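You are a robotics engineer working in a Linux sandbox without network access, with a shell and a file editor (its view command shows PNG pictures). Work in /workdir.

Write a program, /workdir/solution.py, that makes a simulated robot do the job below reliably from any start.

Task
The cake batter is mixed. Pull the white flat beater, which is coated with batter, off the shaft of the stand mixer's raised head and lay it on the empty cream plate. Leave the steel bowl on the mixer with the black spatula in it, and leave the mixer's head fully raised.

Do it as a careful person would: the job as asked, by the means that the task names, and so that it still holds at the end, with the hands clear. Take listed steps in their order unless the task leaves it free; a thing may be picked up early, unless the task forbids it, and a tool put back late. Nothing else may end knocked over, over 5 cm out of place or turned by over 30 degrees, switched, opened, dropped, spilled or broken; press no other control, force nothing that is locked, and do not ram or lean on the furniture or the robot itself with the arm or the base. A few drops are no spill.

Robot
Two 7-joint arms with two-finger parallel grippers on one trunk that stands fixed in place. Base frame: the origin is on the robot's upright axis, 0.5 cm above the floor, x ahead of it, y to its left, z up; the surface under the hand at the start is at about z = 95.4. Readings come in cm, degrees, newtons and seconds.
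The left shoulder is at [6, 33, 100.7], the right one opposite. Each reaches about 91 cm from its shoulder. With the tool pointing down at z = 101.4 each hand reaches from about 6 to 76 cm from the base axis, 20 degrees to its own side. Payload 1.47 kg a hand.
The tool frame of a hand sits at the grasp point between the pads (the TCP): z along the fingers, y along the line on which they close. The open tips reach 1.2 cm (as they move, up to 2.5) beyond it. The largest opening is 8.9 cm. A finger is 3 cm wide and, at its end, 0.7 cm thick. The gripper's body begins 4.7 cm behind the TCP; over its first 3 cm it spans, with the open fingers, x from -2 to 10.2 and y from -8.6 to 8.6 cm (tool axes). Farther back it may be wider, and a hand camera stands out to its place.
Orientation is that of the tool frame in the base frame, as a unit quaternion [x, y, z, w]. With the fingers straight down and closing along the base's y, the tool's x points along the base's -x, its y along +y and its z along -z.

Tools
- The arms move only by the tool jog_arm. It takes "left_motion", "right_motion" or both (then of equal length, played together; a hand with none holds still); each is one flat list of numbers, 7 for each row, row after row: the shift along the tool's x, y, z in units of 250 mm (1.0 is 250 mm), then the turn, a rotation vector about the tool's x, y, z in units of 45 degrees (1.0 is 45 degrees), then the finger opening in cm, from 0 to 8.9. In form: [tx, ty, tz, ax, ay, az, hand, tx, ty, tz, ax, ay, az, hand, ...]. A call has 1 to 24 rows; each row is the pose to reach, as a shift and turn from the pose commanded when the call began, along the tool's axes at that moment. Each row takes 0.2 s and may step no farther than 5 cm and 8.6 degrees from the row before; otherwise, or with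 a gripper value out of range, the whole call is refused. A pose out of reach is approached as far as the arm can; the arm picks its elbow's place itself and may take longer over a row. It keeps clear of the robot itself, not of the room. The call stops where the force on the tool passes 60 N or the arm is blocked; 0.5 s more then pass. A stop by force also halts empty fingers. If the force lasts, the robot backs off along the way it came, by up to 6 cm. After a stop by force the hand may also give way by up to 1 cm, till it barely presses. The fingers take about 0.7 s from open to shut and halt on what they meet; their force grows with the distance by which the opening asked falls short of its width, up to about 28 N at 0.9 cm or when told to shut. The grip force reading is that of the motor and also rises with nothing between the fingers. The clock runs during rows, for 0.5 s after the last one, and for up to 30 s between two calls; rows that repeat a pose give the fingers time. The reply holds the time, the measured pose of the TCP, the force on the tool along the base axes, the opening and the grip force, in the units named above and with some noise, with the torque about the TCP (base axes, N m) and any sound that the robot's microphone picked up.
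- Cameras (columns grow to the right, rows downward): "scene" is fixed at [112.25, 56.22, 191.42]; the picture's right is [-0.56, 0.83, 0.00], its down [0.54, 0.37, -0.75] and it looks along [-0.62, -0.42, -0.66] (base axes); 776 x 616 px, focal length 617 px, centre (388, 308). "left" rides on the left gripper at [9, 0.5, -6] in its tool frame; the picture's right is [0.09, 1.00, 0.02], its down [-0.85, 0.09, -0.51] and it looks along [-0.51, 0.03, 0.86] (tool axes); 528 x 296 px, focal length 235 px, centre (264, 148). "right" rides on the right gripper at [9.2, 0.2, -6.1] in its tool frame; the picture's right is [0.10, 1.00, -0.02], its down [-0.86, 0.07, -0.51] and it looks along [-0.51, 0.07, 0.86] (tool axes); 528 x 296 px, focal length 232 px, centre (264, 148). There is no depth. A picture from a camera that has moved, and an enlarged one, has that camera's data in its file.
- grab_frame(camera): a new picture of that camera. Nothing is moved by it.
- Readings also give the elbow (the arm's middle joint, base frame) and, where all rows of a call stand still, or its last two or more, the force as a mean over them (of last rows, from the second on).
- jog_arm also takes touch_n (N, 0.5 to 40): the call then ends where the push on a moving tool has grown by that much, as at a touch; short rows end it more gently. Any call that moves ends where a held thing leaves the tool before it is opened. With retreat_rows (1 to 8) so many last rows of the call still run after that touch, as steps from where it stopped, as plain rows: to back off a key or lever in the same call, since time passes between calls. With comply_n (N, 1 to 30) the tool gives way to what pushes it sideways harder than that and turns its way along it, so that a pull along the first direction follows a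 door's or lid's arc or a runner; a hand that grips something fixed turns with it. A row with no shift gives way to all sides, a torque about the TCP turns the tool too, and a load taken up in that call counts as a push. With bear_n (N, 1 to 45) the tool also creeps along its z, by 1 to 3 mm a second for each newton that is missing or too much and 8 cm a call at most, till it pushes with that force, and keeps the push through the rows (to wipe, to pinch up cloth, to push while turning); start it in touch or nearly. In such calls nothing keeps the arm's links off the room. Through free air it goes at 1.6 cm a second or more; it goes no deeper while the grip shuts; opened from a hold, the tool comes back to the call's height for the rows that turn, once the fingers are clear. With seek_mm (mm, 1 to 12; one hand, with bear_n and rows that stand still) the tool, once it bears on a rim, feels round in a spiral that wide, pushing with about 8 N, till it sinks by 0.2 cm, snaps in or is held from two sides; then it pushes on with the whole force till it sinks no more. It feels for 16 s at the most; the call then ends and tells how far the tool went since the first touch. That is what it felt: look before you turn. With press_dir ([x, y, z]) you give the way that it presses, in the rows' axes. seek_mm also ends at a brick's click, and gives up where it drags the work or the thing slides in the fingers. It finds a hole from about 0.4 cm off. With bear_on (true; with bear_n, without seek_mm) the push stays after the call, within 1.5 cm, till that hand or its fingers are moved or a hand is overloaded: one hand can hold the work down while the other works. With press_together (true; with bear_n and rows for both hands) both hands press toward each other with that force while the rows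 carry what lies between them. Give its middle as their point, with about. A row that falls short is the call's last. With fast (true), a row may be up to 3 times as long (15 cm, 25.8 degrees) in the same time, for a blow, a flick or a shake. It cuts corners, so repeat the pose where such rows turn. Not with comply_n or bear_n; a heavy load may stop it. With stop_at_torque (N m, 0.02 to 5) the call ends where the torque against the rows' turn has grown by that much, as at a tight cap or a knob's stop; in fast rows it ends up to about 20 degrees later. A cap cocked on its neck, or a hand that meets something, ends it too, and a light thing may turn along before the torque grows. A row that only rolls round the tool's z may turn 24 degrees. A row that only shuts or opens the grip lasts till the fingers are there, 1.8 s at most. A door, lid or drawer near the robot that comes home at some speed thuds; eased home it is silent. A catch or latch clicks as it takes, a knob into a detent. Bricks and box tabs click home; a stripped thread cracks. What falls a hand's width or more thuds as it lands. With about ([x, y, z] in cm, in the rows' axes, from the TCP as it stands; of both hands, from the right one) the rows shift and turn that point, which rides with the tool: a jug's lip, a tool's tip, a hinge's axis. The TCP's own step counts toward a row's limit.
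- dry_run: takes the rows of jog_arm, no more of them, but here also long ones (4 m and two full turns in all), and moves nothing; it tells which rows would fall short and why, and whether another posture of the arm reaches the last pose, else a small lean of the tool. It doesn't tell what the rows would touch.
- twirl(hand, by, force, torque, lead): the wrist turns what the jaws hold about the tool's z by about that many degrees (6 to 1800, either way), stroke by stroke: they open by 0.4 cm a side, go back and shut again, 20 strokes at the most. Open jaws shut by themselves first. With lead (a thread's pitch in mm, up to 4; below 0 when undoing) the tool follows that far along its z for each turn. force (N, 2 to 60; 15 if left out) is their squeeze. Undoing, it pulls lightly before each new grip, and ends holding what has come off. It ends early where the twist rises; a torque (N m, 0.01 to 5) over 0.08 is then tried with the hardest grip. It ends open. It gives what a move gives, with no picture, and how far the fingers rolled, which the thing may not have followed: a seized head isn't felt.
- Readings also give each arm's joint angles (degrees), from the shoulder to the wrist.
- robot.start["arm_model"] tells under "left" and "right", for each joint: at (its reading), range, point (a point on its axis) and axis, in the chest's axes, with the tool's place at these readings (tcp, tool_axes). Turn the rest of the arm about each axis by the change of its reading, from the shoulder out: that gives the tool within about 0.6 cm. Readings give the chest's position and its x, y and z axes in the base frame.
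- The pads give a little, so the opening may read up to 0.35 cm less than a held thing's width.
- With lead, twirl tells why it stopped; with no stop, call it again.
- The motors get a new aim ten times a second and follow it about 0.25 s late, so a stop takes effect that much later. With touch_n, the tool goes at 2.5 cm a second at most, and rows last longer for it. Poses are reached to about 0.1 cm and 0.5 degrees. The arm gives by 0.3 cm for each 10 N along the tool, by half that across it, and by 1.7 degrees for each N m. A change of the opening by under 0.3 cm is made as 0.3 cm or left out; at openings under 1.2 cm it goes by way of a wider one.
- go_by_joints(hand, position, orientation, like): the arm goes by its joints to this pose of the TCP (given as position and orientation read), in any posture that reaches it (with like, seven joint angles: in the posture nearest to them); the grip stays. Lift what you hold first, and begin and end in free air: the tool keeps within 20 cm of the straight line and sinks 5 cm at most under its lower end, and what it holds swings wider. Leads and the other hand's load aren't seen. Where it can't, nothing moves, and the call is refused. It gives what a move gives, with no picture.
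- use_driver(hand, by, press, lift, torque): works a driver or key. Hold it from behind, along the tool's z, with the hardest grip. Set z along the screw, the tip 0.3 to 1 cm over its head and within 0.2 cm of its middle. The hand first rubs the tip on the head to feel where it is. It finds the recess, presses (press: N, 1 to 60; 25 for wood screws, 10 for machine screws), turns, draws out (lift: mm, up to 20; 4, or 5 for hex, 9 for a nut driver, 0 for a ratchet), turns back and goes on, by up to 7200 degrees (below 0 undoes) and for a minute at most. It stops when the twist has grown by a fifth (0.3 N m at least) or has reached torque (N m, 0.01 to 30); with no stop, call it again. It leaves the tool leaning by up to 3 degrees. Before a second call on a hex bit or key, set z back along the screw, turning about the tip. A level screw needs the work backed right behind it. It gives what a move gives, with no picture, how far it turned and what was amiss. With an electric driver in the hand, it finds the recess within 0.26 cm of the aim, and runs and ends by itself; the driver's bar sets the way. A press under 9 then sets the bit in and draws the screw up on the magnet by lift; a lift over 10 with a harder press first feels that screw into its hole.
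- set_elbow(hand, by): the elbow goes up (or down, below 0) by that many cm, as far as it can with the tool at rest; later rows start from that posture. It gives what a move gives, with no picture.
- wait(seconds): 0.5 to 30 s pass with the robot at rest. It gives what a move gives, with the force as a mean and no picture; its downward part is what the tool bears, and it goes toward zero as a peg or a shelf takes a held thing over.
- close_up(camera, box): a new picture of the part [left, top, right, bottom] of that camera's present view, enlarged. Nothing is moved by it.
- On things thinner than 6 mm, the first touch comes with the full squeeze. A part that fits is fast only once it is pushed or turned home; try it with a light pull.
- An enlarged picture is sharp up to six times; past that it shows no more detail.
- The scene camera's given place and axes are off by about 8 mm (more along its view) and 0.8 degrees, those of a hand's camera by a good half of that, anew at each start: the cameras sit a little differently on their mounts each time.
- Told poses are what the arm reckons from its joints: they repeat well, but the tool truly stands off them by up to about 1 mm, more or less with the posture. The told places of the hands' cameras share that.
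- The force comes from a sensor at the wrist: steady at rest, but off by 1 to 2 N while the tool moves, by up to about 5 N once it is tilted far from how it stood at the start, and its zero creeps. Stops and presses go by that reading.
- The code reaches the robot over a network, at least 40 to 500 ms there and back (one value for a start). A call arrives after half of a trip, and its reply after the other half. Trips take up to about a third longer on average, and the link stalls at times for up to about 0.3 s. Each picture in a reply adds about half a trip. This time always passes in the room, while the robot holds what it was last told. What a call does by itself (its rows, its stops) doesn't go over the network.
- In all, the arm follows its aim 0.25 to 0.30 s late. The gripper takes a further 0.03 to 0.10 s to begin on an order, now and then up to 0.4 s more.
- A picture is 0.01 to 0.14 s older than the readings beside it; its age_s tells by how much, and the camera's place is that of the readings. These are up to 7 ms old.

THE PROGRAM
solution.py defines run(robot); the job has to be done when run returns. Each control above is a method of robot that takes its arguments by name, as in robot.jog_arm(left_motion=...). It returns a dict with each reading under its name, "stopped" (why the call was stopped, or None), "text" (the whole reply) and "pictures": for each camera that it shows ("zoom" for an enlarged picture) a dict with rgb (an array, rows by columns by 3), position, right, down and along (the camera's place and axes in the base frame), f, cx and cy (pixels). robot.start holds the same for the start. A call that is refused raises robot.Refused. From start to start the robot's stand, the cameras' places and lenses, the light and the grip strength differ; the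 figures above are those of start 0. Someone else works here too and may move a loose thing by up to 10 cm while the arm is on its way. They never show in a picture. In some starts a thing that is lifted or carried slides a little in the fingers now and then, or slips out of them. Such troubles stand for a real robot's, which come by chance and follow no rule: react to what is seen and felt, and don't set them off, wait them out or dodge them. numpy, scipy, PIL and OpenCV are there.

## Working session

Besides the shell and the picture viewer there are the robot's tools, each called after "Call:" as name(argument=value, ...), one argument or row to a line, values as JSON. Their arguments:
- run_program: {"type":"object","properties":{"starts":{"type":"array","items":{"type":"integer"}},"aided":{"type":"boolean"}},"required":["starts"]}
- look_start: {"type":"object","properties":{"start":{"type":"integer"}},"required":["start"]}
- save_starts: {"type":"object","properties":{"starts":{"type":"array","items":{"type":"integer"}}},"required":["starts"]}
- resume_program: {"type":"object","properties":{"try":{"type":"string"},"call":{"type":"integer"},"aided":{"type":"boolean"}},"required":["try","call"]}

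Start 0 reads:
t: 0.0
left_position: [26.81, 53.67, 136.1]
left_orientation: [0.001, 1.0, 0.0, -0.001]
left_contact_force: [0.0, 0.0, 0.0]
left_moment: [0.0, 0.0, 0.0]
left_gripper_width: 8.89
left_grip_force: 0.0
left_joint angles: [-38.6, -1.0, -6.0, 42.8, -0.2, 138.3, 135.2]
left_elbow: [9.3, 36.4, 130.1]
right_position: [32.72, -33.11, 122.99]
right_orientation: [0.002, 1.0, -0.001, 0.001]
right_contact_force: [0.0, 0.0, 0.0]
right_moment: [0.0, 0.0, 0.0]
right_gripper_width: 8.89
right_grip_force: 0.0
right_joint angles: [-61.9, -40.7, 28.9, 99.0, 20.5, 116.3, 150.4]
right_elbow: [0.9, -17.99, 125.88]
chest position: [0.01, 0.0, 100.69]
chest axes: [[1.0, 0.0, 0.0], [0.0, 1.0, 0.0], [0.0, 0.0, 1.0]]
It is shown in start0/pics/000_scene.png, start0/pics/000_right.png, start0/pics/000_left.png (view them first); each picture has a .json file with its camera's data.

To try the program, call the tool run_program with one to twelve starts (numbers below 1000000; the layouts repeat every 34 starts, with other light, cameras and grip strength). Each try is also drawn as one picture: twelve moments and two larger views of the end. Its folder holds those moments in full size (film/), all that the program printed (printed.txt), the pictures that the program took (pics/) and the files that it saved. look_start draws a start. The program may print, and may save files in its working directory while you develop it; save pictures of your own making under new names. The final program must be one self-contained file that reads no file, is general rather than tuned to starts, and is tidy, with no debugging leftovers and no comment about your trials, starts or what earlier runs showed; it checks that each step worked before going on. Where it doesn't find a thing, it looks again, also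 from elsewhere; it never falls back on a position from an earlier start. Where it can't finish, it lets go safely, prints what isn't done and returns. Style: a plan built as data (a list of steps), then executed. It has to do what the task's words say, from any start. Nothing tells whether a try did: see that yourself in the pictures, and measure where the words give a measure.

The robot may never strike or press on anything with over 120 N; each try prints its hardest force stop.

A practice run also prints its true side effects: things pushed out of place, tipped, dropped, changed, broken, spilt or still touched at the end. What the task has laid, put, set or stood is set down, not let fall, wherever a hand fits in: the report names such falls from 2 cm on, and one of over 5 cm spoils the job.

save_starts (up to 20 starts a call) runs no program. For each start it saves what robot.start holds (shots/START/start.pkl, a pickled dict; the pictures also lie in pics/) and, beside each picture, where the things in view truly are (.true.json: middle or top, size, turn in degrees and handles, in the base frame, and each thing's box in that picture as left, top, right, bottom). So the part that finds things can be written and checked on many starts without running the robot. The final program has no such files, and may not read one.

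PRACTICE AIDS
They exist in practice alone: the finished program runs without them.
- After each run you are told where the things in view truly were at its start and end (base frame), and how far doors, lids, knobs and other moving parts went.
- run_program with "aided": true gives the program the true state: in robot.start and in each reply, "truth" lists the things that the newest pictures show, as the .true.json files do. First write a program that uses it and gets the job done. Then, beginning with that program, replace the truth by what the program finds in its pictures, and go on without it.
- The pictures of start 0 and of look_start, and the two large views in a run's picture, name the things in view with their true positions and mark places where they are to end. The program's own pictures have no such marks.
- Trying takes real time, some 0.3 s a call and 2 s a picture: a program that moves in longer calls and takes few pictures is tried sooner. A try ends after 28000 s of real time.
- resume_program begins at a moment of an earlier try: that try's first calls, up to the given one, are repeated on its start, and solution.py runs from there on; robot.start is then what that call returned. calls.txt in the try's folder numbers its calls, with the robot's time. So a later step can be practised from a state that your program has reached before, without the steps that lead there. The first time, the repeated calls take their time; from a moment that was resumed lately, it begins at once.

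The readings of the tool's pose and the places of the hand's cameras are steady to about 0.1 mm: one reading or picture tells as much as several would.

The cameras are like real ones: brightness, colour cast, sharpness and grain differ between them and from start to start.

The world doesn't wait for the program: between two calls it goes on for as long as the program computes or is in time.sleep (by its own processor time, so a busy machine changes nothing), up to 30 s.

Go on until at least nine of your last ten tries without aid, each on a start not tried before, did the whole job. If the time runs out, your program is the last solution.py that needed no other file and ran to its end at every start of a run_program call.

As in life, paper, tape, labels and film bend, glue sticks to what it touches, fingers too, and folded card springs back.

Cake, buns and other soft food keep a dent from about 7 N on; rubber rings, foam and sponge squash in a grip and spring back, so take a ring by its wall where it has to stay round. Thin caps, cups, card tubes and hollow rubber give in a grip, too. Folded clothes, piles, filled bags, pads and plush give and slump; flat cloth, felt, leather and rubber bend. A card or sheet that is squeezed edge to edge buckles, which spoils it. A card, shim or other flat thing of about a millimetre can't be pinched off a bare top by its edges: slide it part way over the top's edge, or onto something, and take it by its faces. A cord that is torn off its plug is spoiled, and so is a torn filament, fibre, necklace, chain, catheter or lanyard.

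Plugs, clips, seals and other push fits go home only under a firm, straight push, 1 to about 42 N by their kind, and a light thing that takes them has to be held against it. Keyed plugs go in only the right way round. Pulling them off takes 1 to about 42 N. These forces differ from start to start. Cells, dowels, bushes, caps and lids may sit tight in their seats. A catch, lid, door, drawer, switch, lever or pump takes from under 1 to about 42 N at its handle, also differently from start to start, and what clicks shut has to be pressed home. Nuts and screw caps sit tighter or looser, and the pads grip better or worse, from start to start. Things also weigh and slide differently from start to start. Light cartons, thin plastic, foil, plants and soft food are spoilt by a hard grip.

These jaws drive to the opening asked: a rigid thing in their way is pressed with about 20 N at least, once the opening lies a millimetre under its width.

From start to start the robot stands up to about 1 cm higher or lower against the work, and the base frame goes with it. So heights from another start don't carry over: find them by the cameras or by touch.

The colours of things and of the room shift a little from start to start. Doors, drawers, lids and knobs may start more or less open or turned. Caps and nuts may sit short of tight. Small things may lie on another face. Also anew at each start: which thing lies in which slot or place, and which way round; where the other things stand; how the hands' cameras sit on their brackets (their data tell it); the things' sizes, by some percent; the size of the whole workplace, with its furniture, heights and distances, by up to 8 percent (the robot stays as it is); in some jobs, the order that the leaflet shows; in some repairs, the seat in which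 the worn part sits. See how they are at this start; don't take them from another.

```bash
cd /workdir; ls -laR . | head -50; cat start0/pics/*.json
```

```text
.:
total 16
drwxr-xr-x  4 agent agent 4096 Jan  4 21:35 .
drwxr-xr-x 22 root  root  4096 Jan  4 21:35 ..
drwxr-xr-x  2 agent agent 4096 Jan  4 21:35 pics
drwxr-xr-x  3 agent agent 4096 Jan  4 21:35 start0

./pics:
total 8
drwxr-xr-x 2 agent agent 4096 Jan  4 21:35 .
drwxr-xr-x 4 agent agent 4096 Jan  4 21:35 ..

./start0:
total 12
drwxr-xr-x 3 agent agent 4096 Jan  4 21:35 .
drwxr-xr-x 4 agent agent 4096 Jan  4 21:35 ..
drwxr-xr-x 2 agent agent 4096 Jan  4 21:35 pics

./start0/pics:
total 1264
drwxr-xr-x 2 agent agent   4096 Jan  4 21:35 .
drwxr-xr-x 3 agent agent   4096 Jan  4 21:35 ..
-rw-r--r-- 1 agent agent    197 Jan  1  1970 000_left.json
-rw-r--r-- 1 agent agent 287223 Jan  1  1970 000_left.png
-rw-r--r-- 1 agent agent    196 Jan  1  1970 000_right.json
-rw-r--r-- 1 agent agent 233361 Jan  1  1970 000_right.png
-rw-r--r-- 1 agent agent    196 Jan  1  1970 000_scene.json
-rw-r--r-- 1 agent agent 745742 Jan  1  1970 000_scene.png
{"position": [17.74, 54.25, 142.19], "right": [-0.0895, 0.9956, -0.0265], "down": [0.8536, 0.0904, 0.5132], "along": [0.5133, 0.0233, -0.8578], "f": 234.8, "cx": 264.0, "cy": 148.0, "age_s": 0.052}{"position": [23.46, -32.88, 129.06], "right": [-0.092, 0.9956, 0.0149], "down": [0.8566, 0.0715, 0.5111], "along": [0.5077, 0.0598, -0.8594], "f": 231.8, "cx": 264.0, "cy": 148.0, "age_s": 0.025}{"position": [112.25, 56.22, 191.42], "right": [-0.5613, 0.8276, 0.0], "down": [0.5448, 0.3695, -0.7528], "along": [-0.623, -0.4225, -0.6583], "f": 617.0, "cx": 388.0, "cy": 308.0, "age_s": 0.092}
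```

View /workdir/start0/pics/000_scene.png

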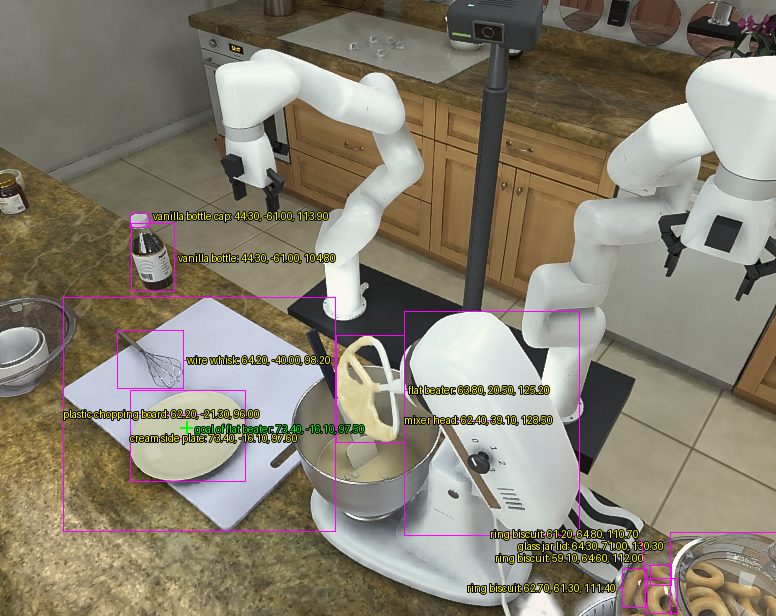

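View /workdir/start0/pics/000_right.png

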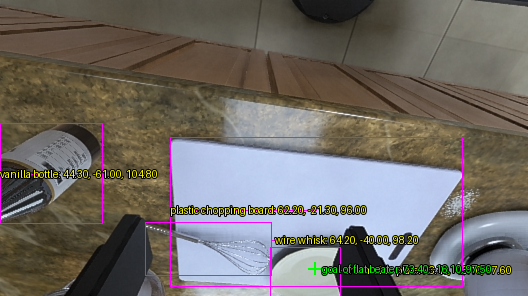

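View /workdir/start0/pics/000_left.png

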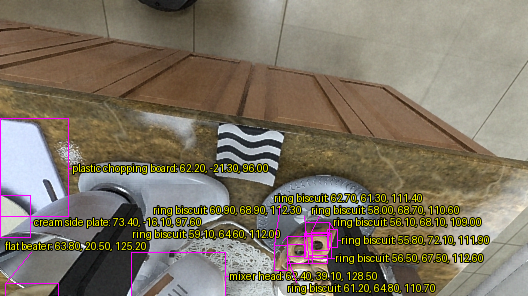

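Call:
save_starts(
  starts=[0,1,2,3,4,5,6,7,8,9,10,11,12,13,14,15,16,17,18,19],
)

```text
shots/0: start.pkl, pics/000_scene.true.json, pics/000_right.true.json, pics/000_left.true.json
shots/1: start.pkl, pics/000_scene.true.json, pics/000_right.true.json, pics/000_left.true.json
shots/2: start.pkl, pics/000_scene.true.json, pics/000_right.true.json, pics/000_left.true.json
shots/3: start.pkl, pics/000_scene.true.json, pics/000_right.true.json, pics/000_left.true.json
shots/4: start.pkl, pics/000_scene.true.json, pics/000_right.true.json, pics/000_left.true.json
shots/5: start.pkl, pics/000_scene.true.json, pics/000_right.true.json, pics/000_left.true.json
shots/6: start.pkl, pics/000_scene.true.json, pics/000_right.true.json, pics/000_left.true.json
shots/7: start.pkl, pics/000_scene.true.json, pics/000_right.true.json, pics/000_left.true.json
shots/8: start.pkl, pics/000_scene.true.json, pics/000_right.true.json, pics/000_left.true.json
shots/9: start.pkl, pics/000_scene.true.json, pics/000_right.true.json, pics/000_left.true.json
shots/10: start.pkl, pics/000_scene.true.json, pics/000_right.true.json, pics/000_left.true.json
shots/11: start.pkl, pics/000_scene.true.json, pics/000_right.true.json, pics/000_left.true.json
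shots/12: start.pkl, pics/000_scene.true.json, pics/000_right.true.json, pics/000_left.true.json
shots/13: start.pkl, pics/000_scene.true.json, pics/000_right.true.json, pics/000_left.true.json
shots/14: start.pkl, pics/000_scene.true.json, pics/000_right.true.json, pics/000_left.true.json
shots/15: start.pkl, pics/000_scene.true.json, pics/000_right.true.json, pics/000_left.true.json
shots/16: start.pkl, pics/000_scene.true.json, pics/000_right.true.json, pics/000_left.true.json
shots/17: start.pkl, pics/000_scene.true.json, pics/000_right.true.json, pics/000_left.true.json
shots/18: start.pkl, pics/000_scene.true.json, pics/000_right.true.json, pics/000_left.true.json
shots/19: start.pkl, pics/000_scene.true.json, pics/000_right.true.json, pics/000_left.true.json
```

```bash
cd /workdir; ls shots/0 shots/0/pics; cat shots/0/pics/000_scene.true.json; python3 -c "
import pickle
d=pickle.load(open('shots/0/start.pkl','rb'))
for k,v in d.items():
    if k!='pictures': print(k,':',v)
print({k:{a:(b if a!='rgb' else b.shape) for a,b in v.items()} for k,v in d['pictures'].items()})
"; nproc; free -g; python3 -V; pip list 2>/dev/null
```

```text
shots/0:
pics
start.pkl

shots/0/pics:
000_left.json
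000_left.png
000_left.true.json
000_right.json
000_right.png
000_right.true.json
000_scene.json
000_scene.png
000_scene.true.json
{"time_s": 0.0, "things": [{"name": "flat beater", "centre": [63.8, 20.5, 125.2], "size": [14.3, 2.0, 15.0], "yaw": 52.0, "tilt": 123, "foot_top_z": [115.3, 135.0], "box": [336, 335, 404, 442]}, {"name": "cream side plate", "centre": [73.4, -16.1, 97.6], "size": [21.0, 20.7, 2.1], "yaw": -33.0, "tilt": 0, "foot_top_z": [96.6, 98.7], "box": [130, 390, 245, 481]}, {"name": "vanilla bottle cap", "centre": [44.3, -61.0, 113.9], "size": [3.7, 3.7, 1.6], "yaw": 82.0, "tilt": 0, "foot_top_z": [113.1, 114.6], "box": [130, 213, 149, 227]}, {"name": "vanilla bottle", "centre": [44.3, -61.0, 104.8], "size": [7.6, 7.6, 18.9], "yaw": 82.0, "tilt": 0, "foot_top_z": [95.4, 114.3], "box": [131, 223, 174, 291]}, {"name": "mixer head", "centre": [62.4, 39.1, 128.5], "handles": [[62.9, 32.2, 139.7]], "moves": "turns", "axis": [-1.0, -0.07, 0.0], "pivot": [62.7, 36.0, 116.9], "now": 57.0, "shut_open": [0.0, 57.0], "box": [404, 311, 579, 535]}, {"name": "ring biscuit", "centre": [56.5, 67.5, 112.6], "size": [5.8, 5.8, 1.7], "yaw": 13.0, "tilt": 156, "foot_top_z": [110.5, 114.6]}, {"name": "wire whisk", "centre": [64.2, -40.0, 98.2], "size": [26.4, 5.9, 5.9], "yaw": 80.0, "tilt": 9, "foot_top_z": [93.3, 103.1], "box": [117, 330, 183, 388]}, {"name": "plastic chopping board", "centre": [62.2, -21.3, 96.0], "size": [51.1, 38.7, 1.2], "yaw": 87.0, "tilt": 0, "foot_top_z": [95.4, 96.6], "box": [63, 297, 335, 531]}, {"name": "ring biscuit", "centre": [59.1, 64.6, 112.0], "size": [5.8, 5.8, 1.7], "yaw": 51.0, "tilt": 138, "foot_top_z": [108.6, 115.3], "box": [650, 565, 671, 585]}, {"name": "ring biscuit", "centre": [55.8, 72.1, 111.9], "size": [5.8, 5.8, 1.7], "yaw": -7.0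, "tilt": 123, "foot_top_z": [108.4, 115.4]}, {"name": "glass jar lid", "centre": [64.3, 71.0, 130.3], "size": [15.3, 15.3, 17.8], "yaw": 86.0, "tilt": 0, "foot_top_z": [121.4, 139.2], "handles": [[64.3, 71.0, 136.2]], "box": [670, 532, 776, 616]}, {"name": "ring biscuit", "centre": [56.1, 68.1, 109.0], "size": [5.8, 5.8, 1.7], "yaw": -144.0, "tilt": 62, "foot_top_z": [105.7, 112.3]}, {"name": "ring biscuit", "centre": [58.0, 68.7, 110.6], "size": [5.8, 5.8, 1.7], "yaw": 73.0, "tilt": 42, "foot_top_z": [107.2, 114.1]}, {"name": "ring biscuit", "centre": [61.2, 64.8, 110.7], "size": [5.8, 5.8, 1.7], "yaw": 116.0, "tilt": 11, "foot_top_z": [109.2, 112.2], "box": [645, 578, 677, 613]}, {"name": "ring biscuit", "centre": [60.9, 68.9, 112.3], "size": [5.8, 5.8, 1.7], "yaw": 82.0, "tilt": 33, "foot_top_z": [109.8, 114.9]}, {"name": "ring biscuit", "centre": [62.7, 61.3, 111.4], "size": [5.8, 5.8, 1.7], "yaw": -149.0, "tilt": 71, "foot_top_z": [107.6, 115.2], "box": [622, 569, 647, 607]}]}stopped : None
text : t: 0.0
left_position: [26.81, 53.67, 136.1]
left_orientation: [0.001, 1.0, 0.0, -0.001]
left_contact_force: [0.0, 0.0, 0.0]
left_moment: [0.0, 0.0, 0.0]
left_gripper_width: 8.89
left_grip_force: 0.0
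left_joint angles: [-38.6, -1.0, -6.0, 42.8, -0.2, 138.3, 135.2]
left_elbow: [9.3, 36.4, 130.1]
right_position: [32.72, -33.11, 122.99]
right_orientation: [0.002, 1.0, -0.001, 0.001]
right_contact_force: [0.0, 0.0, 0.0]
right_moment: [0.0, 0.0, 0.0]
right_gripper_width: 8.89
right_grip_force: 0.0
right_joint angles: [-61.9, -40.7, 28.9, 99.0, 20.5, 116.3, 150.4]
right_elbow: [0.9, -17.99, 125.88]
chest position: [0.01, 0.0, 100.69]
chest axes: [[1.0, 0.0, 0.0], [0.0, 1.0, 0.0], [0.0, 0.0, 1.0]]
t : 0.0
left_position : [26.81, 53.67, 136.1]
left_orientation : [0.001, 1.0, 0.0, -0.001]
left_contact_force : [0.0, 0.0, 0.0]
left_moment : [0.0, 0.0, 0.0]
left_gripper_width : 8.89
left_grip_force : 0.0
left_joint angles : [-38.6, -1.0, -6.0, 42.8, -0.2, 138.3, 135.2]
left_elbow : [9.3, 36.4, 130.1]
right_position : [32.72, -33.11, 122.99]
right_orientation : [0.002, 1.0, -0.001, 0.001]
right_contact_force : [0.0, 0.0, 0.0]
right_moment : [0.0, 0.0, 0.0]
right_gripper_width : 8.89
right_grip_force : 0.0
right_joint angles : [-61.9, -40.7, 28.9, 99.0, 20.5, 116.3, 150.4]
right_elbow : [0.9, -17.99, 125.88]
chest position : [0.01, 0.0, 100.69]
chest axes : [[1.0, 0.0, 0.0], [0.0, 1.0, 0.0], [0.0, 0.0, 1.0]]
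arm_model : {'left': {'at': [-38.55, -1.0, -5.96, 42.76, -0.2, 138.34, 135.22], 'range': [[-175.0, 175.0], [-116.0, 118.0], [-175.0, 175.0], [-3.0, 181.0], [-175.0, 175.0], [-95.0, 178.0], [-175.0, 175.0]], 'point': [[6.0, 33.0, 0.0], [6.0, 33.0, 0.0], [5.6, 32.68, 29.3], [9.34, 36.36, 29.39], [21.45, 48.34, 60.1], [21.45, 48.34, 60.1], [26.84, 53.67, 50.38]], 'axis': [[0.0, 0.0, -1.0], [-0.6232, 0.782, 0.0], [0.0137, 0.0109, -0.9998], [-0.7011, 0.7131, -0.0018], [-0.474, -0.4679, -0.7459], [-0.7029, 0.7112, 0.0005], [0.0016, 0.0008, 1.0]], 'slides': [False, False, False, False, False, False, False], 'tcp': [26.81, 53.66, 35.4], 'tool_axes': [[-1.0, 0.002, 0.0016], [0.002, 1.0, -0.0008], [-0.0016, -0.0008, -1.0]]}, 'right': {'at': [-61.94, -40.66, 28.93, 98.99, 20.53, 116.3, 150.44], 'range': [[-175.0, 175.0], [-116.0, 118.0], [-175.0, 175.0], [-3.0, 181.0], [-175.0, 175.0], [-95.0, 178.0], [-175.0, 175.0]], 'point': [[6.0, -33.0, 0.0], [6.0, -33.0, 0.0], [-2.98, -16.15, 22.23], [0.9, -18.03, 25.22], [26.1, -29.27, 46.95], [26.1, -29.27, 46.95], [32.71, -33.06, 37.26]], 'axis': [[0.0, 0.0, 1.0], [0.8825, 0.4703, 0.0], [-0.3064, 0.575, 0.7586], [0.5997, 0.7355, -0.3152], [0.778, -0.4438, 0.4446], [0.496, 0.8683, -0.0012], [0.001, -0.002, -1.0]], 'slides': [False, False, False, False, False, False, False], 'tcp': [32.72, -33.09, 22.28], 'tool_axes': [[-1.0, 0.0032, -0.001], [0.0032, 1.0, -0.002], [0.001, -0.002, -1.0]]}}
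{'scene': {'position': array([112.25,  56.22, 191.42]), 'right': array([-0.5613,  0.8276,  0.    ]), 'down': array([ 0.5448,  0.3695, -0.7528]), 'along': array([-0.623 , -0.4225, -0.6583]), 'f': 617.0, 'cx': 388.0, 'cy': 308.0, 'age_s': 0.092, 'rgb': (616, 776, 3)}, 'right': {'position': array([ 23.46, -32.88, 129.06]), 'right': array([-0.092 ,  0.9956,  0.0149]), 'down': array([0.8566, 0.0715, 0.5111]), 'along': array([ 0.5077,  0.0598, -0.8594]), 'f': 231.8, 'cx': 264.0, 'cy': 148.0, 'age_s': 0.025, 'rgb': (296, 528, 3)}, 'left': {'position': array([ 17.74,  54.25, 142.19]), 'right': array([-0.0895,  0.9956, -0.0265]), 'down': array([0.8536, 0.0904, 0.5132]), 'along': array([ 0.5133,  0.0233, -0.8578]), 'f': 234.8, 'cx': 264.0, 'cy': 148.0, 'age_s': 0.052, 'rgb': (296, 528, 3)}}
2
               total        used        free      shared  buff/cache   available
Mem:               3           0           3           0           0           3
Swap:              0           0           0
Python 3.13.15
```

```bash
cd /workdir; mkdir -p dev; cat > dev/mont.py <<'E'
import sys
from PIL import Image, ImageDraw
def mont(files,out,cols,scale=1.0,labels=None,crop=None):
    ims=[Image.open(f).convert('RGB') if isinstance(f,str) else f for f in files]
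    if crop: ims=[i.crop(crop) for i in ims]
    ims=[i.resize((int(i.width*scale),int(i.height*scale)),Image.LANCZOS) for i in ims]
    w=max(i.width for i in ims);h=max(i.height for i in ims)
    rows=(len(ims)+cols-1)//cols
    M=Image.new('RGB',(w*cols,h*rows))
    for k,i in enumerate(ims):
        M.paste(i,((k%cols)*w,(k//cols)*h))
        ImageDraw.Draw(M).text(((k%cols)*w+3,(k//cols)*h+3),str(labels[k]) if labels else (files[k] if isinstance(files[k],str) else str(k)),fill=(255,0,255))
    M.save(out)
if __name__=='__main__':
    mont(sys.argv[4:],sys.argv[1],int(sys.argv[2]),float(sys.argv[3]))
E
python3 dev/mont.py dev/m1.png 3 0.8 shots/{1,2,3,4,5,6}/pics/000_scene.png
```

```text
(no output)
```

View /workdir/dev/m1.png

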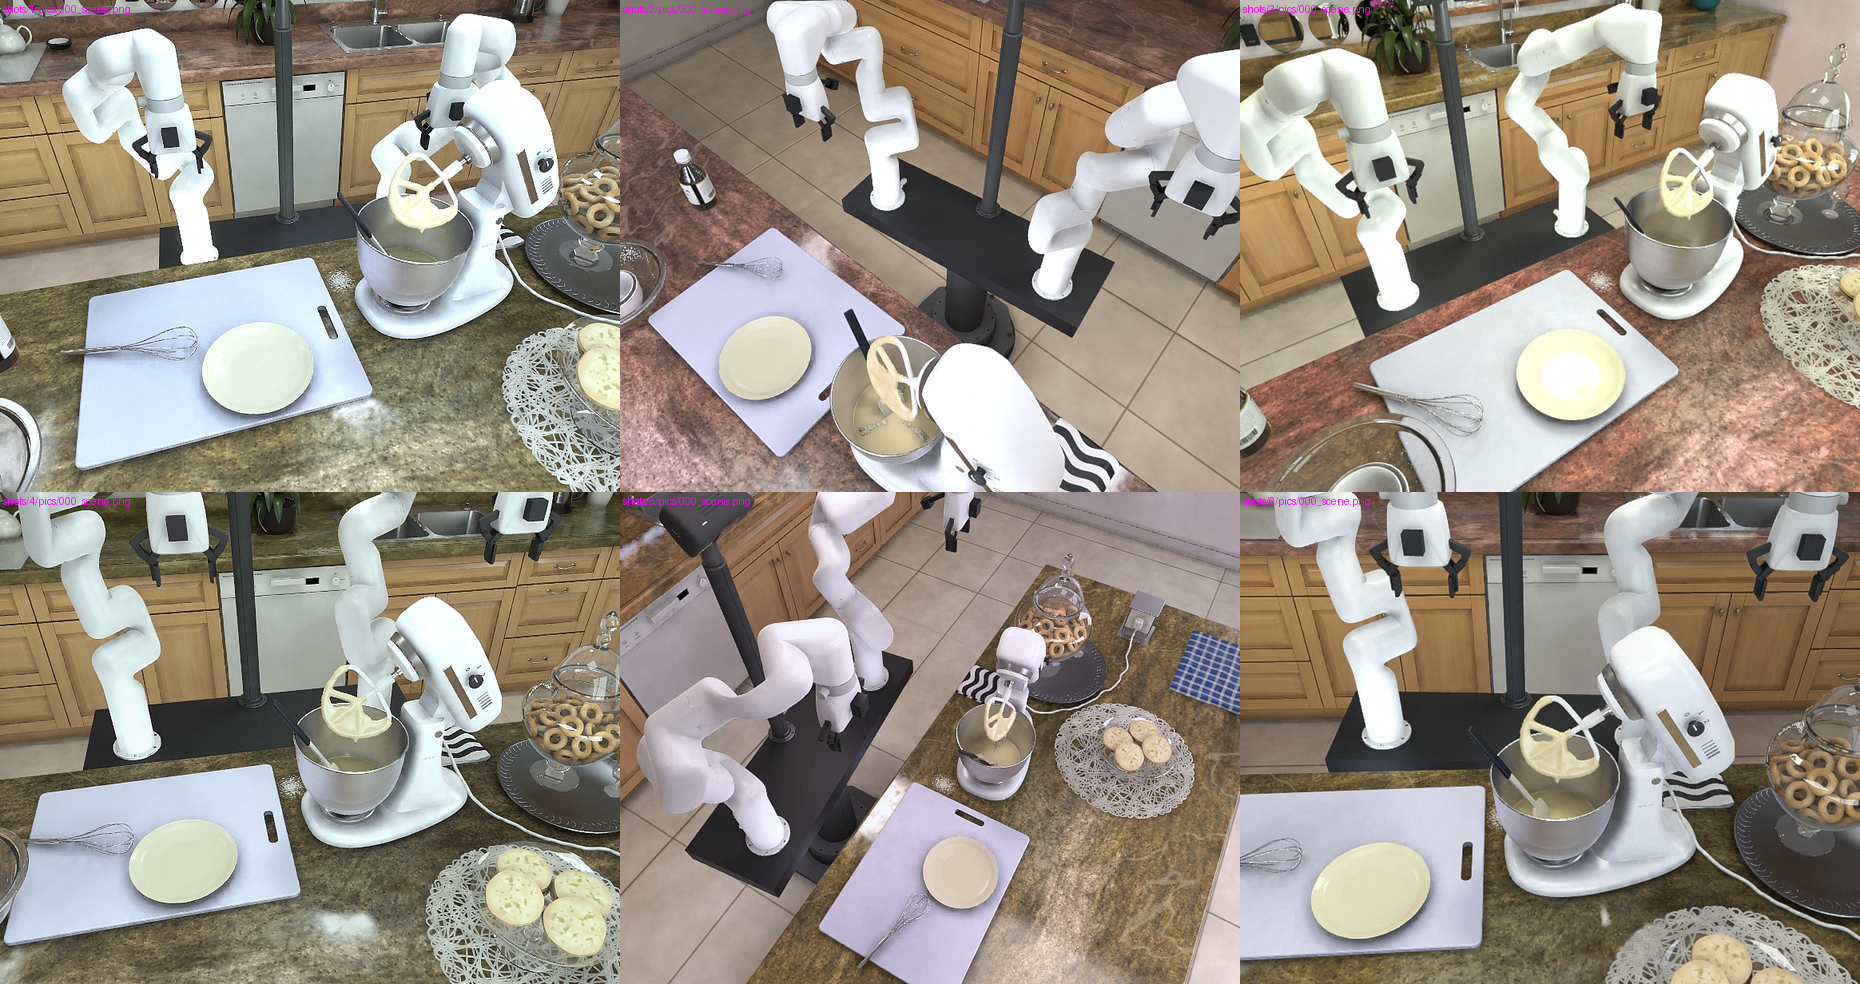

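```bash
cd /workdir; cat > dev/tab.py <<'E'
import json,pickle,glob,os,numpy as np
for s in sorted(int(x) for x in os.listdir('shots')):
    d=pickle.load(open(f'shots/{s}/start.pkl','rb'))
    T={}
    for c in ('scene','left','right'):
        for t in json.load(open(f'shots/{s}/pics/000_{c}.true.json'))['things']: T[t['name']]=t
    print('==',s,'cam',d['pictures']['scene']['position'],d['pictures']['scene']['f'],'L',d['left_position'],'R',d['right_position'],d['chest position'])
    for n in T:
        if n in('flat beater','cream side plate','mixer head') or 'spat' in n or 'bowl' in n:
            t=dict(T[n]);t.pop('box',0);t.pop('name');print('  ',n[:11],' '.join(f'{k[:4]}={v}' for k,v in t.items() if k not in('moves',)))
print(T.keys())
E
python3 dev/tab.py; python3 -c "import cv2,scipy,numpy;print(cv2.__version__,scipy.__version__,numpy.__version__)"; python3 -c "import matplotlib"; python3 -c "import torch"; which gcc
```

```text
== 0 cam [112.25  56.22 191.42] 617.0 L [26.81, 53.67, 136.1] R [32.72, -33.11, 122.99] [0.01, 0.0, 100.69]
   flat beater cent=[63.8, 20.5, 125.2] size=[14.3, 2.0, 15.0] yaw=52.0 tilt=123 foot=[115.3, 135.0]
   cream side  cent=[73.4, -16.1, 97.6] size=[21.0, 20.7, 2.1] yaw=-33.0 tilt=0 foot=[96.6, 98.7]
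   mixer head cent=[62.4, 39.1, 128.5] hand=[[62.9, 32.2, 139.7]] axis=[-1.0, -0.07, 0.0] pivo=[62.7, 36.0, 116.9] now=57.0 shut=[0.0, 57.0]
== 1 cam [135.86 -25.75 181.36] 602.5 L [32.67, 32.94, 123.01] R [32.67, -32.96, 122.99] [0.0, -0.01, 100.69]
   flat beater cent=[63.4, 14.0, 130.0] size=[14.7, 2.0, 15.4] yaw=58.0 tilt=123 foot=[119.9, 140.1]
   cream side  cent=[75.9, -21.7, 101.8] size=[21.5, 21.2, 2.2] yaw=-106.0 tilt=0 foot=[100.7, 102.9]
   mixer head cent=[60.1, 32.9, 133.4] hand=[[61.3, 25.9, 144.9]] axis=[-0.98, -0.18, 0.0] pivo=[60.6, 29.8, 121.5] now=57.0 shut=[0.0, 57.0]
== 2 cam [102.42  51.9  207.07] 625.0 L [24.98, 55.4, 136.96] R [32.69, -33.03, 122.96] [-0.01, 0.0, 100.7]
   flat beater cent=[76.1, 27.4, 126.0] size=[14.3, 2.0, 15.1] yaw=50.0 tilt=123 foot=[116.1, 135.9]
   cream side  cent=[80.6, -9.0, 98.3] size=[21.1, 20.8, 2.1] yaw=51.0 tilt=0 foot=[97.3, 99.4]
== 3 cam [115.71 -47.64 173.47] 562.9 L [32.7, 32.98, 122.95] R [32.69, -33.05, 123.01] [0.02, 0.01, 100.7]
   flat beater cent=[64.0, 19.9, 126.4] size=[14.3, 2.0, 15.0] yaw=57.0 tilt=123 foot=[116.5, 136.2]
   cream side  cent=[73.2, -15.4, 98.8] size=[21.0, 20.7, 2.1] yaw=95.0 tilt=0 foot=[97.7, 99.8]
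   mixer head cent=[61.1, 38.4, 129.7] hand=[[62.2, 31.6, 140.9]] axis=[-0.99, -0.15, 0.0] pivo=[61.6, 35.4, 118.1] now=57.0 shut=[0.0, 57.0]
   rubber spat cent=[62.3, 11.8, 113.9] size=[28.9, 5.4, 0.8] yaw=-102.0 tilt=55 foot=[101.8, 126.0]
   steel mixin cent=[64.2, 18.5, 109.1] size=[22.3, 22.3, 18.7] yaw=91.0 tilt=0 foot=[99.7, 118.4]
== 4 cam [130.85  -9.24 169.39] 694.9 L [28.22, 52.2, 129.11] R [29.15, -13.24, 129.45] [0.01, -0.01, 100.7]
   flat beater cent=[53.5, 14.6, 114.6] size=[13.1, 1.8, 13.7] yaw=56.0 tilt=123 foot=[105.6, 123.6]
   cream side  cent=[62.1, -18.8, 89.3] size=[19.2, 19.0, 1.9] yaw=131.0 tilt=0 foot=[88.3, 90.3]
   mixer head cent=[51.1, 31.5, 117.6] hand=[[52.0, 25.2, 127.9]] axis=[-0.99, -0.14, 0.0] pivo=[51.5, 28.7, 107.0] now=57.0 shut=[0.0, 57.0]
== 5 cam [ 75.4  -74.85 217.31] 665.7 L [30.53, 49.21, 126.93] R [33.1, -20.94, 126.45] [-0.02, -0.01, 100.69]
   flat beater cent=[59.4, 6.0, 112.5] size=[12.8, 1.8, 13.4] yaw=49.0 tilt=123 foot=[103.8, 121.3]
   cream side  cent=[62.7, -26.6, 88.0] size=[18.8, 18.5, 1.9] yaw=99.0 tilt=0 foot=[87.0, 88.9]
== 6 cam [130.53   9.57 174.79] 759.2 L [28.62, 51.77, 126.68] R [29.4, -12.72, 126.78] [-0.01, 0.0, 100.72]
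   flat beater cent=[57.1, 12.1, 115.8] size=[13.1, 1.8, 13.8] yaw=59.0 tilt=123 foot=[106.8, 124.8]
   cream side  cent=[67.5, -19.3, 90.5] size=[19.3, 19.0, 1.9] yaw=-169.0 tilt=0 foot=[89.5, 91.4]
== 7 cam [ 72.22 -77.24 182.49] 564.3 L [32.74, 33.05, 122.93] R [32.68, -33.0, 122.93] [-0.01, 0.01, 100.71]
   flat beater cent=[65.7, 16.6, 128.7] size=[14.6, 2.0, 15.3] yaw=57.0 tilt=123 foot=[118.7, 138.8]
   cream side  cent=[76.4, -18.6, 100.5] size=[21.5, 21.2, 2.1] yaw=136.0 tilt=0 foot=[99.5, 101.6]
   mixer head cent=[62.9, 35.4, 132.1] hand=[[64.0, 28.4, 143.6]] axis=[-0.99, -0.15, 0.0] pivo=[63.4, 32.3, 120.3] now=57.0 shut=[0.0, 57.0]
   steel mixin cent=[65.9, 15.1, 111.0] size=[22.8, 22.8, 19.1] yaw=90.0 tilt=0 foot=[101.5, 120.6]
   rubber spat cent=[63.9, 8.3, 116.0] size=[29.5, 5.6, 0.9] yaw=-102.0 tilt=55 foot=[103.6, 128.4]
== 8 cam [103.65 -41.64 178.78] 569.4 L [29.08, 51.2, 125.5] R [35.42, -16.7, 125.57] [-0.01, 0.01, 100.7]
   flat beater cent=[52.4, 10.6, 114.4] size=[12.9, 1.8, 13.5] yaw=58.0 tilt=123 foot=[105.5, 123.2]
   cream side  cent=[62.1, -20.1, 89.5] size=[19.0, 18.7, 1.9] yaw=-154.0 tilt=0 foot=[88.6, 90.5]
== 9 cam [114.02  47.42 156.36] 846.2 L [27.09, 17.0, 132.64] R [31.29, -7.03, 123.72] [-0.0, -0.01, 100.69]
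   flat beater cent=[51.8, 22.3, 112.4] size=[12.7, 1.8, 13.3] yaw=63.0 tilt=123 foot=[103.7, 121.2]
   cream side  cent=[65.0, -7.9, 87.9] size=[18.7, 18.4, 1.9] yaw=-147.0 tilt=0 foot=[87.0, 88.9]
   mixer head cent=[47.6, 38.3, 115.4] hand=[[49.2, 32.4, 125.3]] axis=[-0.97, -0.26, 0.0] pivo=[48.3, 35.7, 105.1] now=57.0 shut=[0.0, 57.0]
   rubber spat cent=[51.1, 14.9, 101.4] size=[25.7, 4.8, 0.7] yaw=-96.0 tilt=55 foot=[90.6, 112.1]
== 10 cam [135.8   30.7  171.53] 839.8 L [28.31, 15.19, 137.3] R [32.68, -32.95, 122.94] [-0.01, 0.0, 100.69]
   flat beater cent=[65.3, 21.4, 126.4] size=[14.3, 2.0, 15.0] yaw=60.0 tilt=123 foot=[116.5, 136.2]
   cream side  cent=[79.1, -14.2, 98.8] size=[21.0, 20.7, 2.1] yaw=-64.0 tilt=0 foot=[97.8, 99.9]
   mixer head cent=[61.4, 39.7, 129.7] hand=[[62.9, 32.9, 140.9]] axis=[-0.98, -0.21, 0.0] pivo=[62.1, 36.7, 118.1] now=57.0 shut=[0.0, 57.0]
   rubber spat cent=[64.0, 13.2, 113.9] size=[28.9, 5.4, 0.8] yaw=-99.0 tilt=55 foot=[101.7, 126.0]
== 11 cam [109.1   17.99 191.64] 690.9 L [29.75, 50.23, 128.34] R [26.2, -18.44, 130.03] [0.01, -0.0, 100.69]
   flat beater cent=[57.0, 9.3, 113.9] size=[12.9, 1.8, 13.5] yaw=50.0 tilt=123 foot=[105.0, 122.7]
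   cream side  cent=[60.9, -23.5, 89.1] size=[18.9, 18.6, 1.9] yaw=66.0 tilt=0 foot=[88.2, 90.1]
== 12 cam [124.57 -11.76 188.14] 631.3 L [43.4, 33.03, 122.95] R [32.71, -33.03, 122.94] [-0.01, -0.01, 100.7]
   flat beater cent=[64.1, 20.9, 126.7] size=[14.5, 2.0, 15.2] yaw=54.0 tilt=123 foot=[116.7, 136.6]
   cream side  cent=[71.8, -16.1, 98.7] size=[21.3, 21.0, 2.1] yaw=62.0 tilt=0 foot=[97.7, 99.8]
   mixer head cent=[62.1, 39.7, 130.0] hand=[[62.8, 32.8, 141.4]] axis=[-0.99, -0.11, 0.0] pivo=[62.4, 36.7, 118.3] now=57.0 shut=[0.0, 57.0]
   rubber spat cent=[62.0, 12.8, 114.0] size=[29.3, 5.5, 0.9] yaw=-105.0 tilt=55 foot=[101.7, 126.3]
   steel mixin cent=[64.2, 19.5, 109.1] size=[22.6, 22.6, 19.0] yaw=88.0 tilt=0 foot=[99.6, 118.6]
== 13 cam [ 94.24  60.59 189.84] 672.9 L [27.36, 53.04, 127.8] R [28.42, -14.7, 127.77] [0.0, 0.01, 100.69]
   flat beater cent=[50.9, 16.7, 116.8] size=[13.3, 1.9, 13.9] yaw=57.0 tilt=123 foot=[107.6, 125.9]
   cream side  cent=[62.6, -16.2, 91.2] size=[19.5, 19.2, 1.9] yaw=36.0 tilt=0 foot=[90.2, 92.2]
   mixer head cent=[48.3, 33.8, 119.8] hand=[[49.3, 27.5, 130.2]] axis=[-0.99, -0.15, 0.0] pivo=[48.8, 31.0, 109.1] now=57.0 shut=[0.0, 57.0]
== 14 cam [ 74.07 -51.65 178.3 ] 604.1 L [30.78, 8.87, 128.43] R [29.32, -12.87, 127.47] [0.02, -0.01, 100.69]
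   flat beater cent=[51.1, 10.5, 112.7] size=[12.8, 1.8, 13.4] yaw=54.0 tilt=123 foot=[103.9, 121.5]
   cream side  cent=[58.0, -21.5, 88.1] size=[18.8, 18.5, 1.9] yaw=88.0 tilt=0 foot=[87.2, 89.1]
   mixer head cent=[49.4, 27.1, 115.7] hand=[[50.0, 20.9, 125.7]] axis=[-0.99, -0.1, 0.0] pivo=[49.7, 24.3, 105.3] now=57.0 shut=[0.0, 57.0]
   rubber spat cent=[49.3, 3.3, 101.6] size=[25.8, 4.9, 0.8] yaw=-105.0 tilt=55 foot=[90.7, 112.4]
   steel mixin cent=[51.3, 9.2, 97.3] size=[19.9, 19.9, 16.7] yaw=88.0 tilt=0 foot=[88.9, 105.6]
== 15 cam [138.92 -46.69 228.6 ] 762.2 L [43.35, 33.04, 122.92] R [32.71, -32.98, 122.92] [-0.0, -0.01, 100.69]
   flat beater cent=[72.6, 13.6, 128.0] size=[14.6, 2.0, 15.3] yaw=59.0 tilt=123 foot=[118.0, 138.1]
   cream side  cent=[86.0, -23.0, 99.9] size=[21.4, 21.1, 2.1] yaw=76.0 tilt=0 foot=[98.8, 101.0]
   mixer head cent=[69.1, 32.4, 131.4] hand=[[70.4, 25.4, 142.8]] axis=[-0.98, -0.18, 0.0] pivo=[69.6, 29.3, 119.6] now=57.0 shut=[0.0, 57.0]
== 16 cam [ 35.34 -64.13 176.66] 776.7 L [27.02, 53.5, 131.05] R [29.22, -13.14, 130.15] [-0.0, -0.0, 100.7]
   flat beater cent=[58.5, 17.7, 115.8] size=[13.2, 1.8, 13.8] yaw=63.0 tilt=123 foot=[106.8, 124.9]
   cream side  cent=[70.1, -14.6, 90.4] size=[19.3, 19.0, 1.9] yaw=-137.0 tilt=0 foot=[89.4, 91.4]
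   mixer head cent=[54.2, 34.3, 118.9] hand=[[55.8, 28.1, 129.2]] axis=[-0.97, -0.25, 0.0] pivo=[54.9, 31.6, 108.2] now=57.0 shut=[0.0, 57.0]
== 17 cam [ 76.36 -61.34 173.69] 567.9 L [29.44, 12.63, 130.04] R [36.09, -15.26, 124.48] [-0.01, 0.0, 100.69]
   flat beater cent=[51.9, 14.1, 113.3] size=[12.9, 1.8, 13.6] yaw=55.0 tilt=123 foot=[104.4, 122.2]
   cream side  cent=[61.5, -17.2, 88.3] size=[19.0, 18.7, 1.9] yaw=-141.0 tilt=0 foot=[87.4, 89.3]
   mixer head cent=[50.0, 30.9, 116.3] hand=[[50.7, 24.6, 126.5]] axis=[-0.99, -0.12, 0.0] pivo=[50.3, 28.1, 105.8] now=57.0 shut=[0.0, 57.0]
   rubber spat cent=[50.1, 6.8, 102.0] size=[26.2, 4.9, 0.8] yaw=-104.0 tilt=55 foot=[91.0, 113.0]
   steel mixin cent=[52.1, 12.8, 97.6] size=[20.2, 20.2, 17.0] yaw=89.0 tilt=0 foot=[89.2, 106.1]
== 18 cam [ 81.56  49.63 197.46] 846.2 L [43.38, 33.0, 122.95] R [32.7, -33.0, 122.95] [-0.01, 0.0, 100.7]
   flat beater cent=[66.7, 17.6, 126.4] size=[14.4, 2.0, 15.2] yaw=52.0 tilt=123 foot=[116.5, 136.3]
   cream side  cent=[75.8, -19.1, 98.6] size=[21.2, 20.9, 2.1] yaw=8.0 tilt=0 foot=[97.5, 99.6]
   mixer head cent=[65.5, 36.4, 129.7] hand=[[65.9, 29.4, 141.1]] axis=[-1.0, -0.07, 0.0] pivo=[65.7, 33.3, 118.0] now=57.0 shut=[0.0, 57.0]
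   rubber spat cent=[64.3, 9.5, 113.8] size=[29.2, 5.5, 0.8] yaw=-107.0 tilt=55 foot=[101.5, 126.0]
   steel mixin cent=[66.8, 16.1, 108.9] size=[22.5, 22.5, 18.9] yaw=86.0 tilt=0 foot=[99.4, 118.4]
== 19 cam [ 90.07 -36.48 193.87] 543.8 L [30.02, 49.93, 124.49] R [28.49, -14.6, 131.55] [-0.0, -0.02, 100.73]
   flat beater cent=[53.9, 7.6, 113.3] size=[12.8, 1.8, 13.4] yaw=53.0 tilt=123 foot=[104.5, 122.1]
   cream side  cent=[62.6, -23.7, 88.6] size=[18.8, 18.5, 1.9] yaw=120.0 tilt=0 foot=[87.7, 89.5]
dict_keys(['flat beater', 'cream side plate', 'glass jar lid', 'ring biscuit'])
4.12.0 1.16.1 2.3.5Traceback (most recent call last):
  File "<string>", line 1, in <module>
    import matplotlib
ModuleNotFoundError: No module named 'matplotlib'
Traceback (most recent call last):
  File "<string>", line 1, in <module>
    import torch
ModuleNotFoundError: No module named 'torch'
which: no gcc in (/usr/local/sbin:/usr/local/bin:/usr/sbin:/usr/bin:/sbin:/bin)
```

```bash
cd /workdir; python3 dev/mont.py dev/m1.png 4 0.6 shots/{7,8,9,10,11,12,13,14,15,16,18,19}/pics/000_scene.png
```

```text
(no output)
```

View /workdir/dev/m1.png

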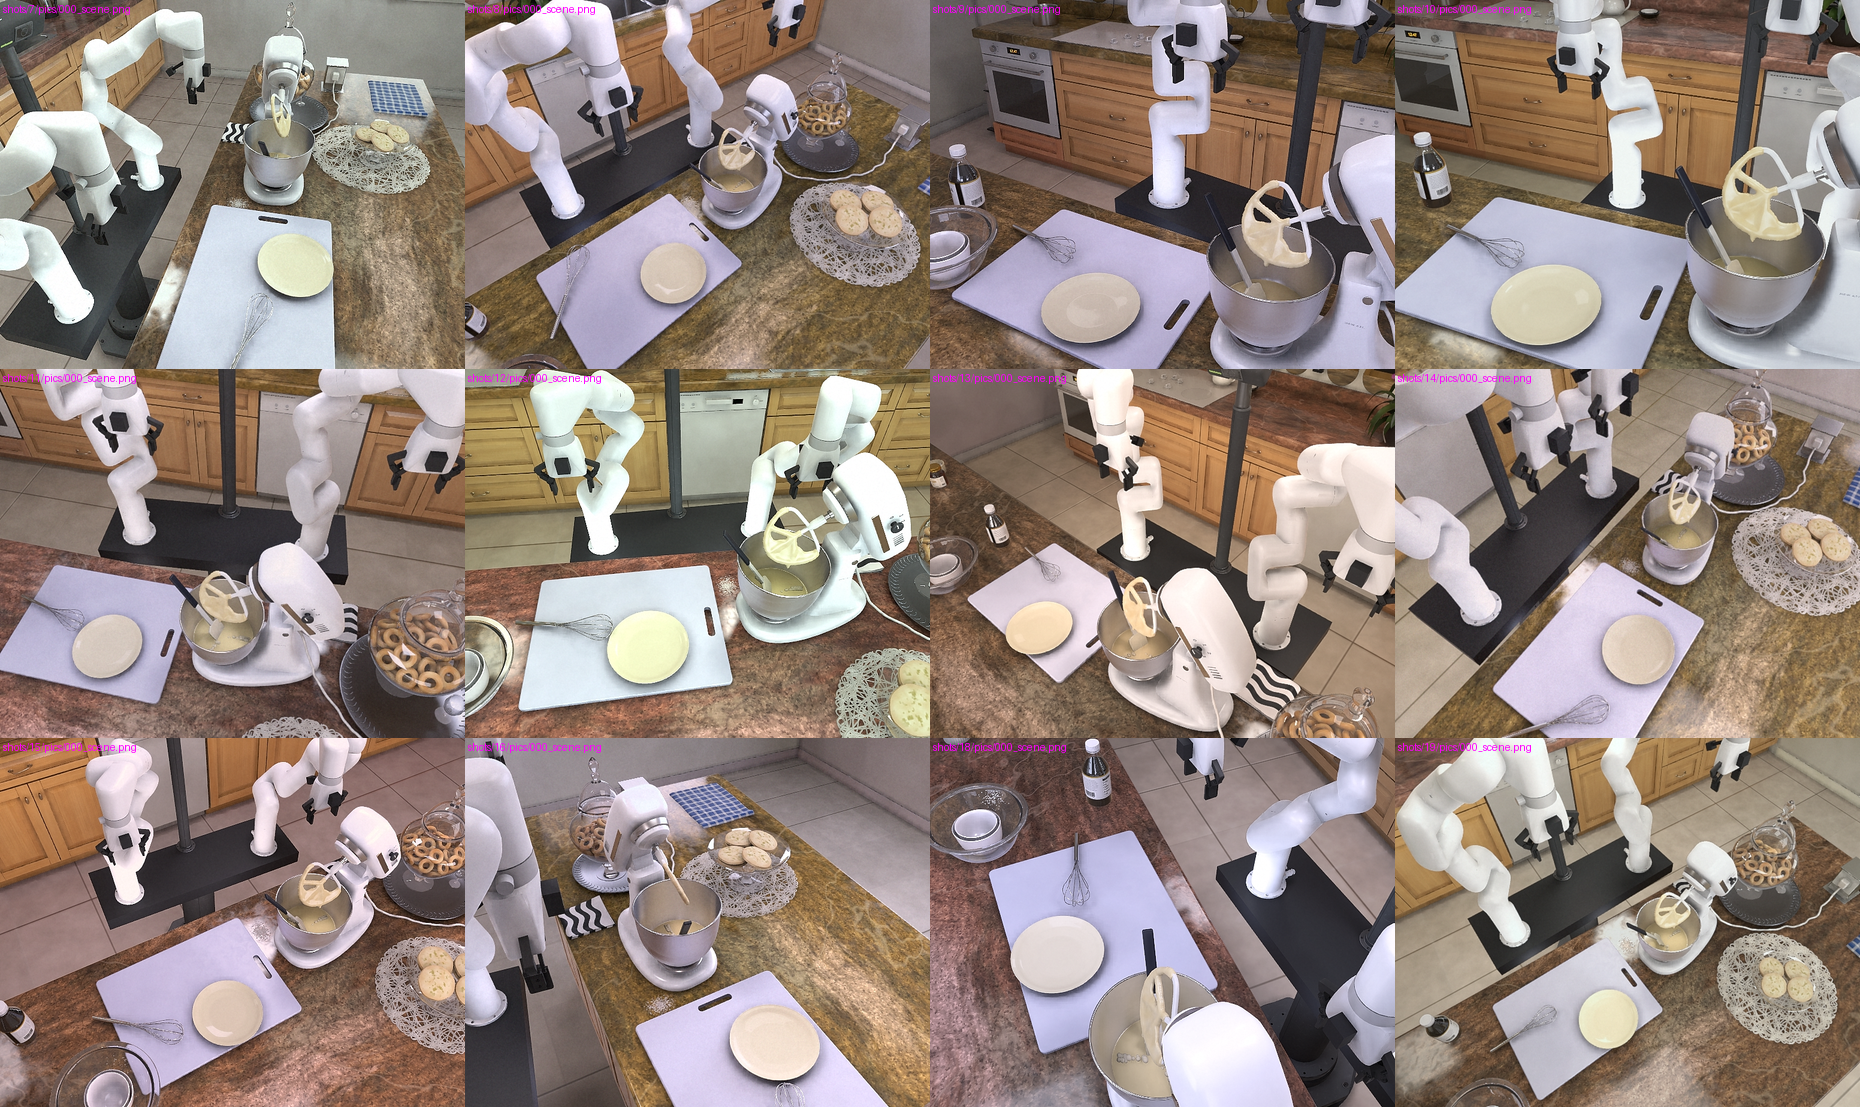

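```bash
cd /workdir; cat > dev/kin.py <<'E'
import numpy as np
from scipy.spatial.transform import Rotation as Rot

def unit(v):
    v=np.asarray(v,float); return v/np.linalg.norm(v)
def rotm(axis,deg):
    x,y,z=axis; a=np.radians(deg); c,s=np.cos(a),np.sin(a); t=1-c
    return np.array([[t*x*x+c,t*x*y-s*z,t*x*z+s*y],[t*x*y+s*z,t*y*y+c,t*y*z-s*x],[t*x*z-s*y,t*y*z+s*x,t*z*z+c]])
class Arm:
    def __init__(s,start,hand):
        m=start['arm_model'][hand]; C=np.array(start['chest position']); A=np.array(start['chest axes']).T
        s.at=np.array(m['at']); s.lo,s.hi=np.array(m['range']).T
        s.pt=np.array(m['point'])@A.T+C; s.ax=np.array([unit(A@a) for a in m['axis']])
        s.tcp=A@m['tcp']+C; s.R=Rot.from_matrix(A@np.array(m['tool_axes']).T).as_matrix()
    def fk(s,q):
        R=np.eye(3);t=np.zeros(3);P=[];A=[]
        for i in range(7):
            P.append(R@s.pt[i]+t);A.append(R@s.ax[i])
            Ri=rotm(s.ax[i],q[i]-s.at[i]); t=t+R@(s.pt[i]-Ri@s.pt[i]); R=R@Ri
        return R@s.tcp+t,R@s.R,np.array(P),np.array(A)
    def ik(s,p,R,q0,n=60,margin=3):
        q=np.array(q0,float)
        for it in range(n):
            pc,Rc,P,A=s.fk(q)
            e=np.r_[p-pc,20*Rot.from_matrix(R@Rc.T).as_rotvec()]
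            err=np.linalg.norm(e)
            if err<0.02: break
            J=np.vstack([np.cross(A,pc-P).T,20*A.T])
            if err>8: e*=8/err
            dq=J.T@np.linalg.solve(J@J.T+1.0*np.eye(6),e)
            blk=((q<=s.lo+margin)&(dq<0))|((q>=s.hi-margin)&(dq>0))
            if blk.any():
                J[:,blk]=0; dq=J.T@np.linalg.solve(J@J.T+1.0*np.eye(6),e)
            q=np.clip(q+np.degrees(dq),s.lo+margin,s.hi-margin)
        return q,err
E
cat > solution.py <<'E'
import numpy as np, pickle
def proj(c,p):
    d=np.array(p)-c['position']; z=d@c['along']
    return c['cx']+c['f']*(d@c['right'])/z, c['cy']+c['f']*(d@c['down'])/z, z
def run(robot):
    T={t['name']:t for t in robot.start['truth']} if isinstance(robot.start['truth'],list) else robot.start['truth']
    print(robot.start['truth'])
    c=robot.start['pictures']['scene']
    b=np.array(T['flat beater']['centre'])+[0,3,2]
    u,v,z=proj(c,b); r=13*c['f']/z
    o=robot.close_up(camera='scene',box=[int(u-r*1.26),int(v-r),int(u+r*1.26),int(v+r)])
    print(o['text']); print({k:(v if k!='rgb' else v.shape) for k,v in o['pictures']['zoom'].items()})
    print([a for a in dir(robot) if not a.startswith('_')])
E
```

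```text
(no output)
```

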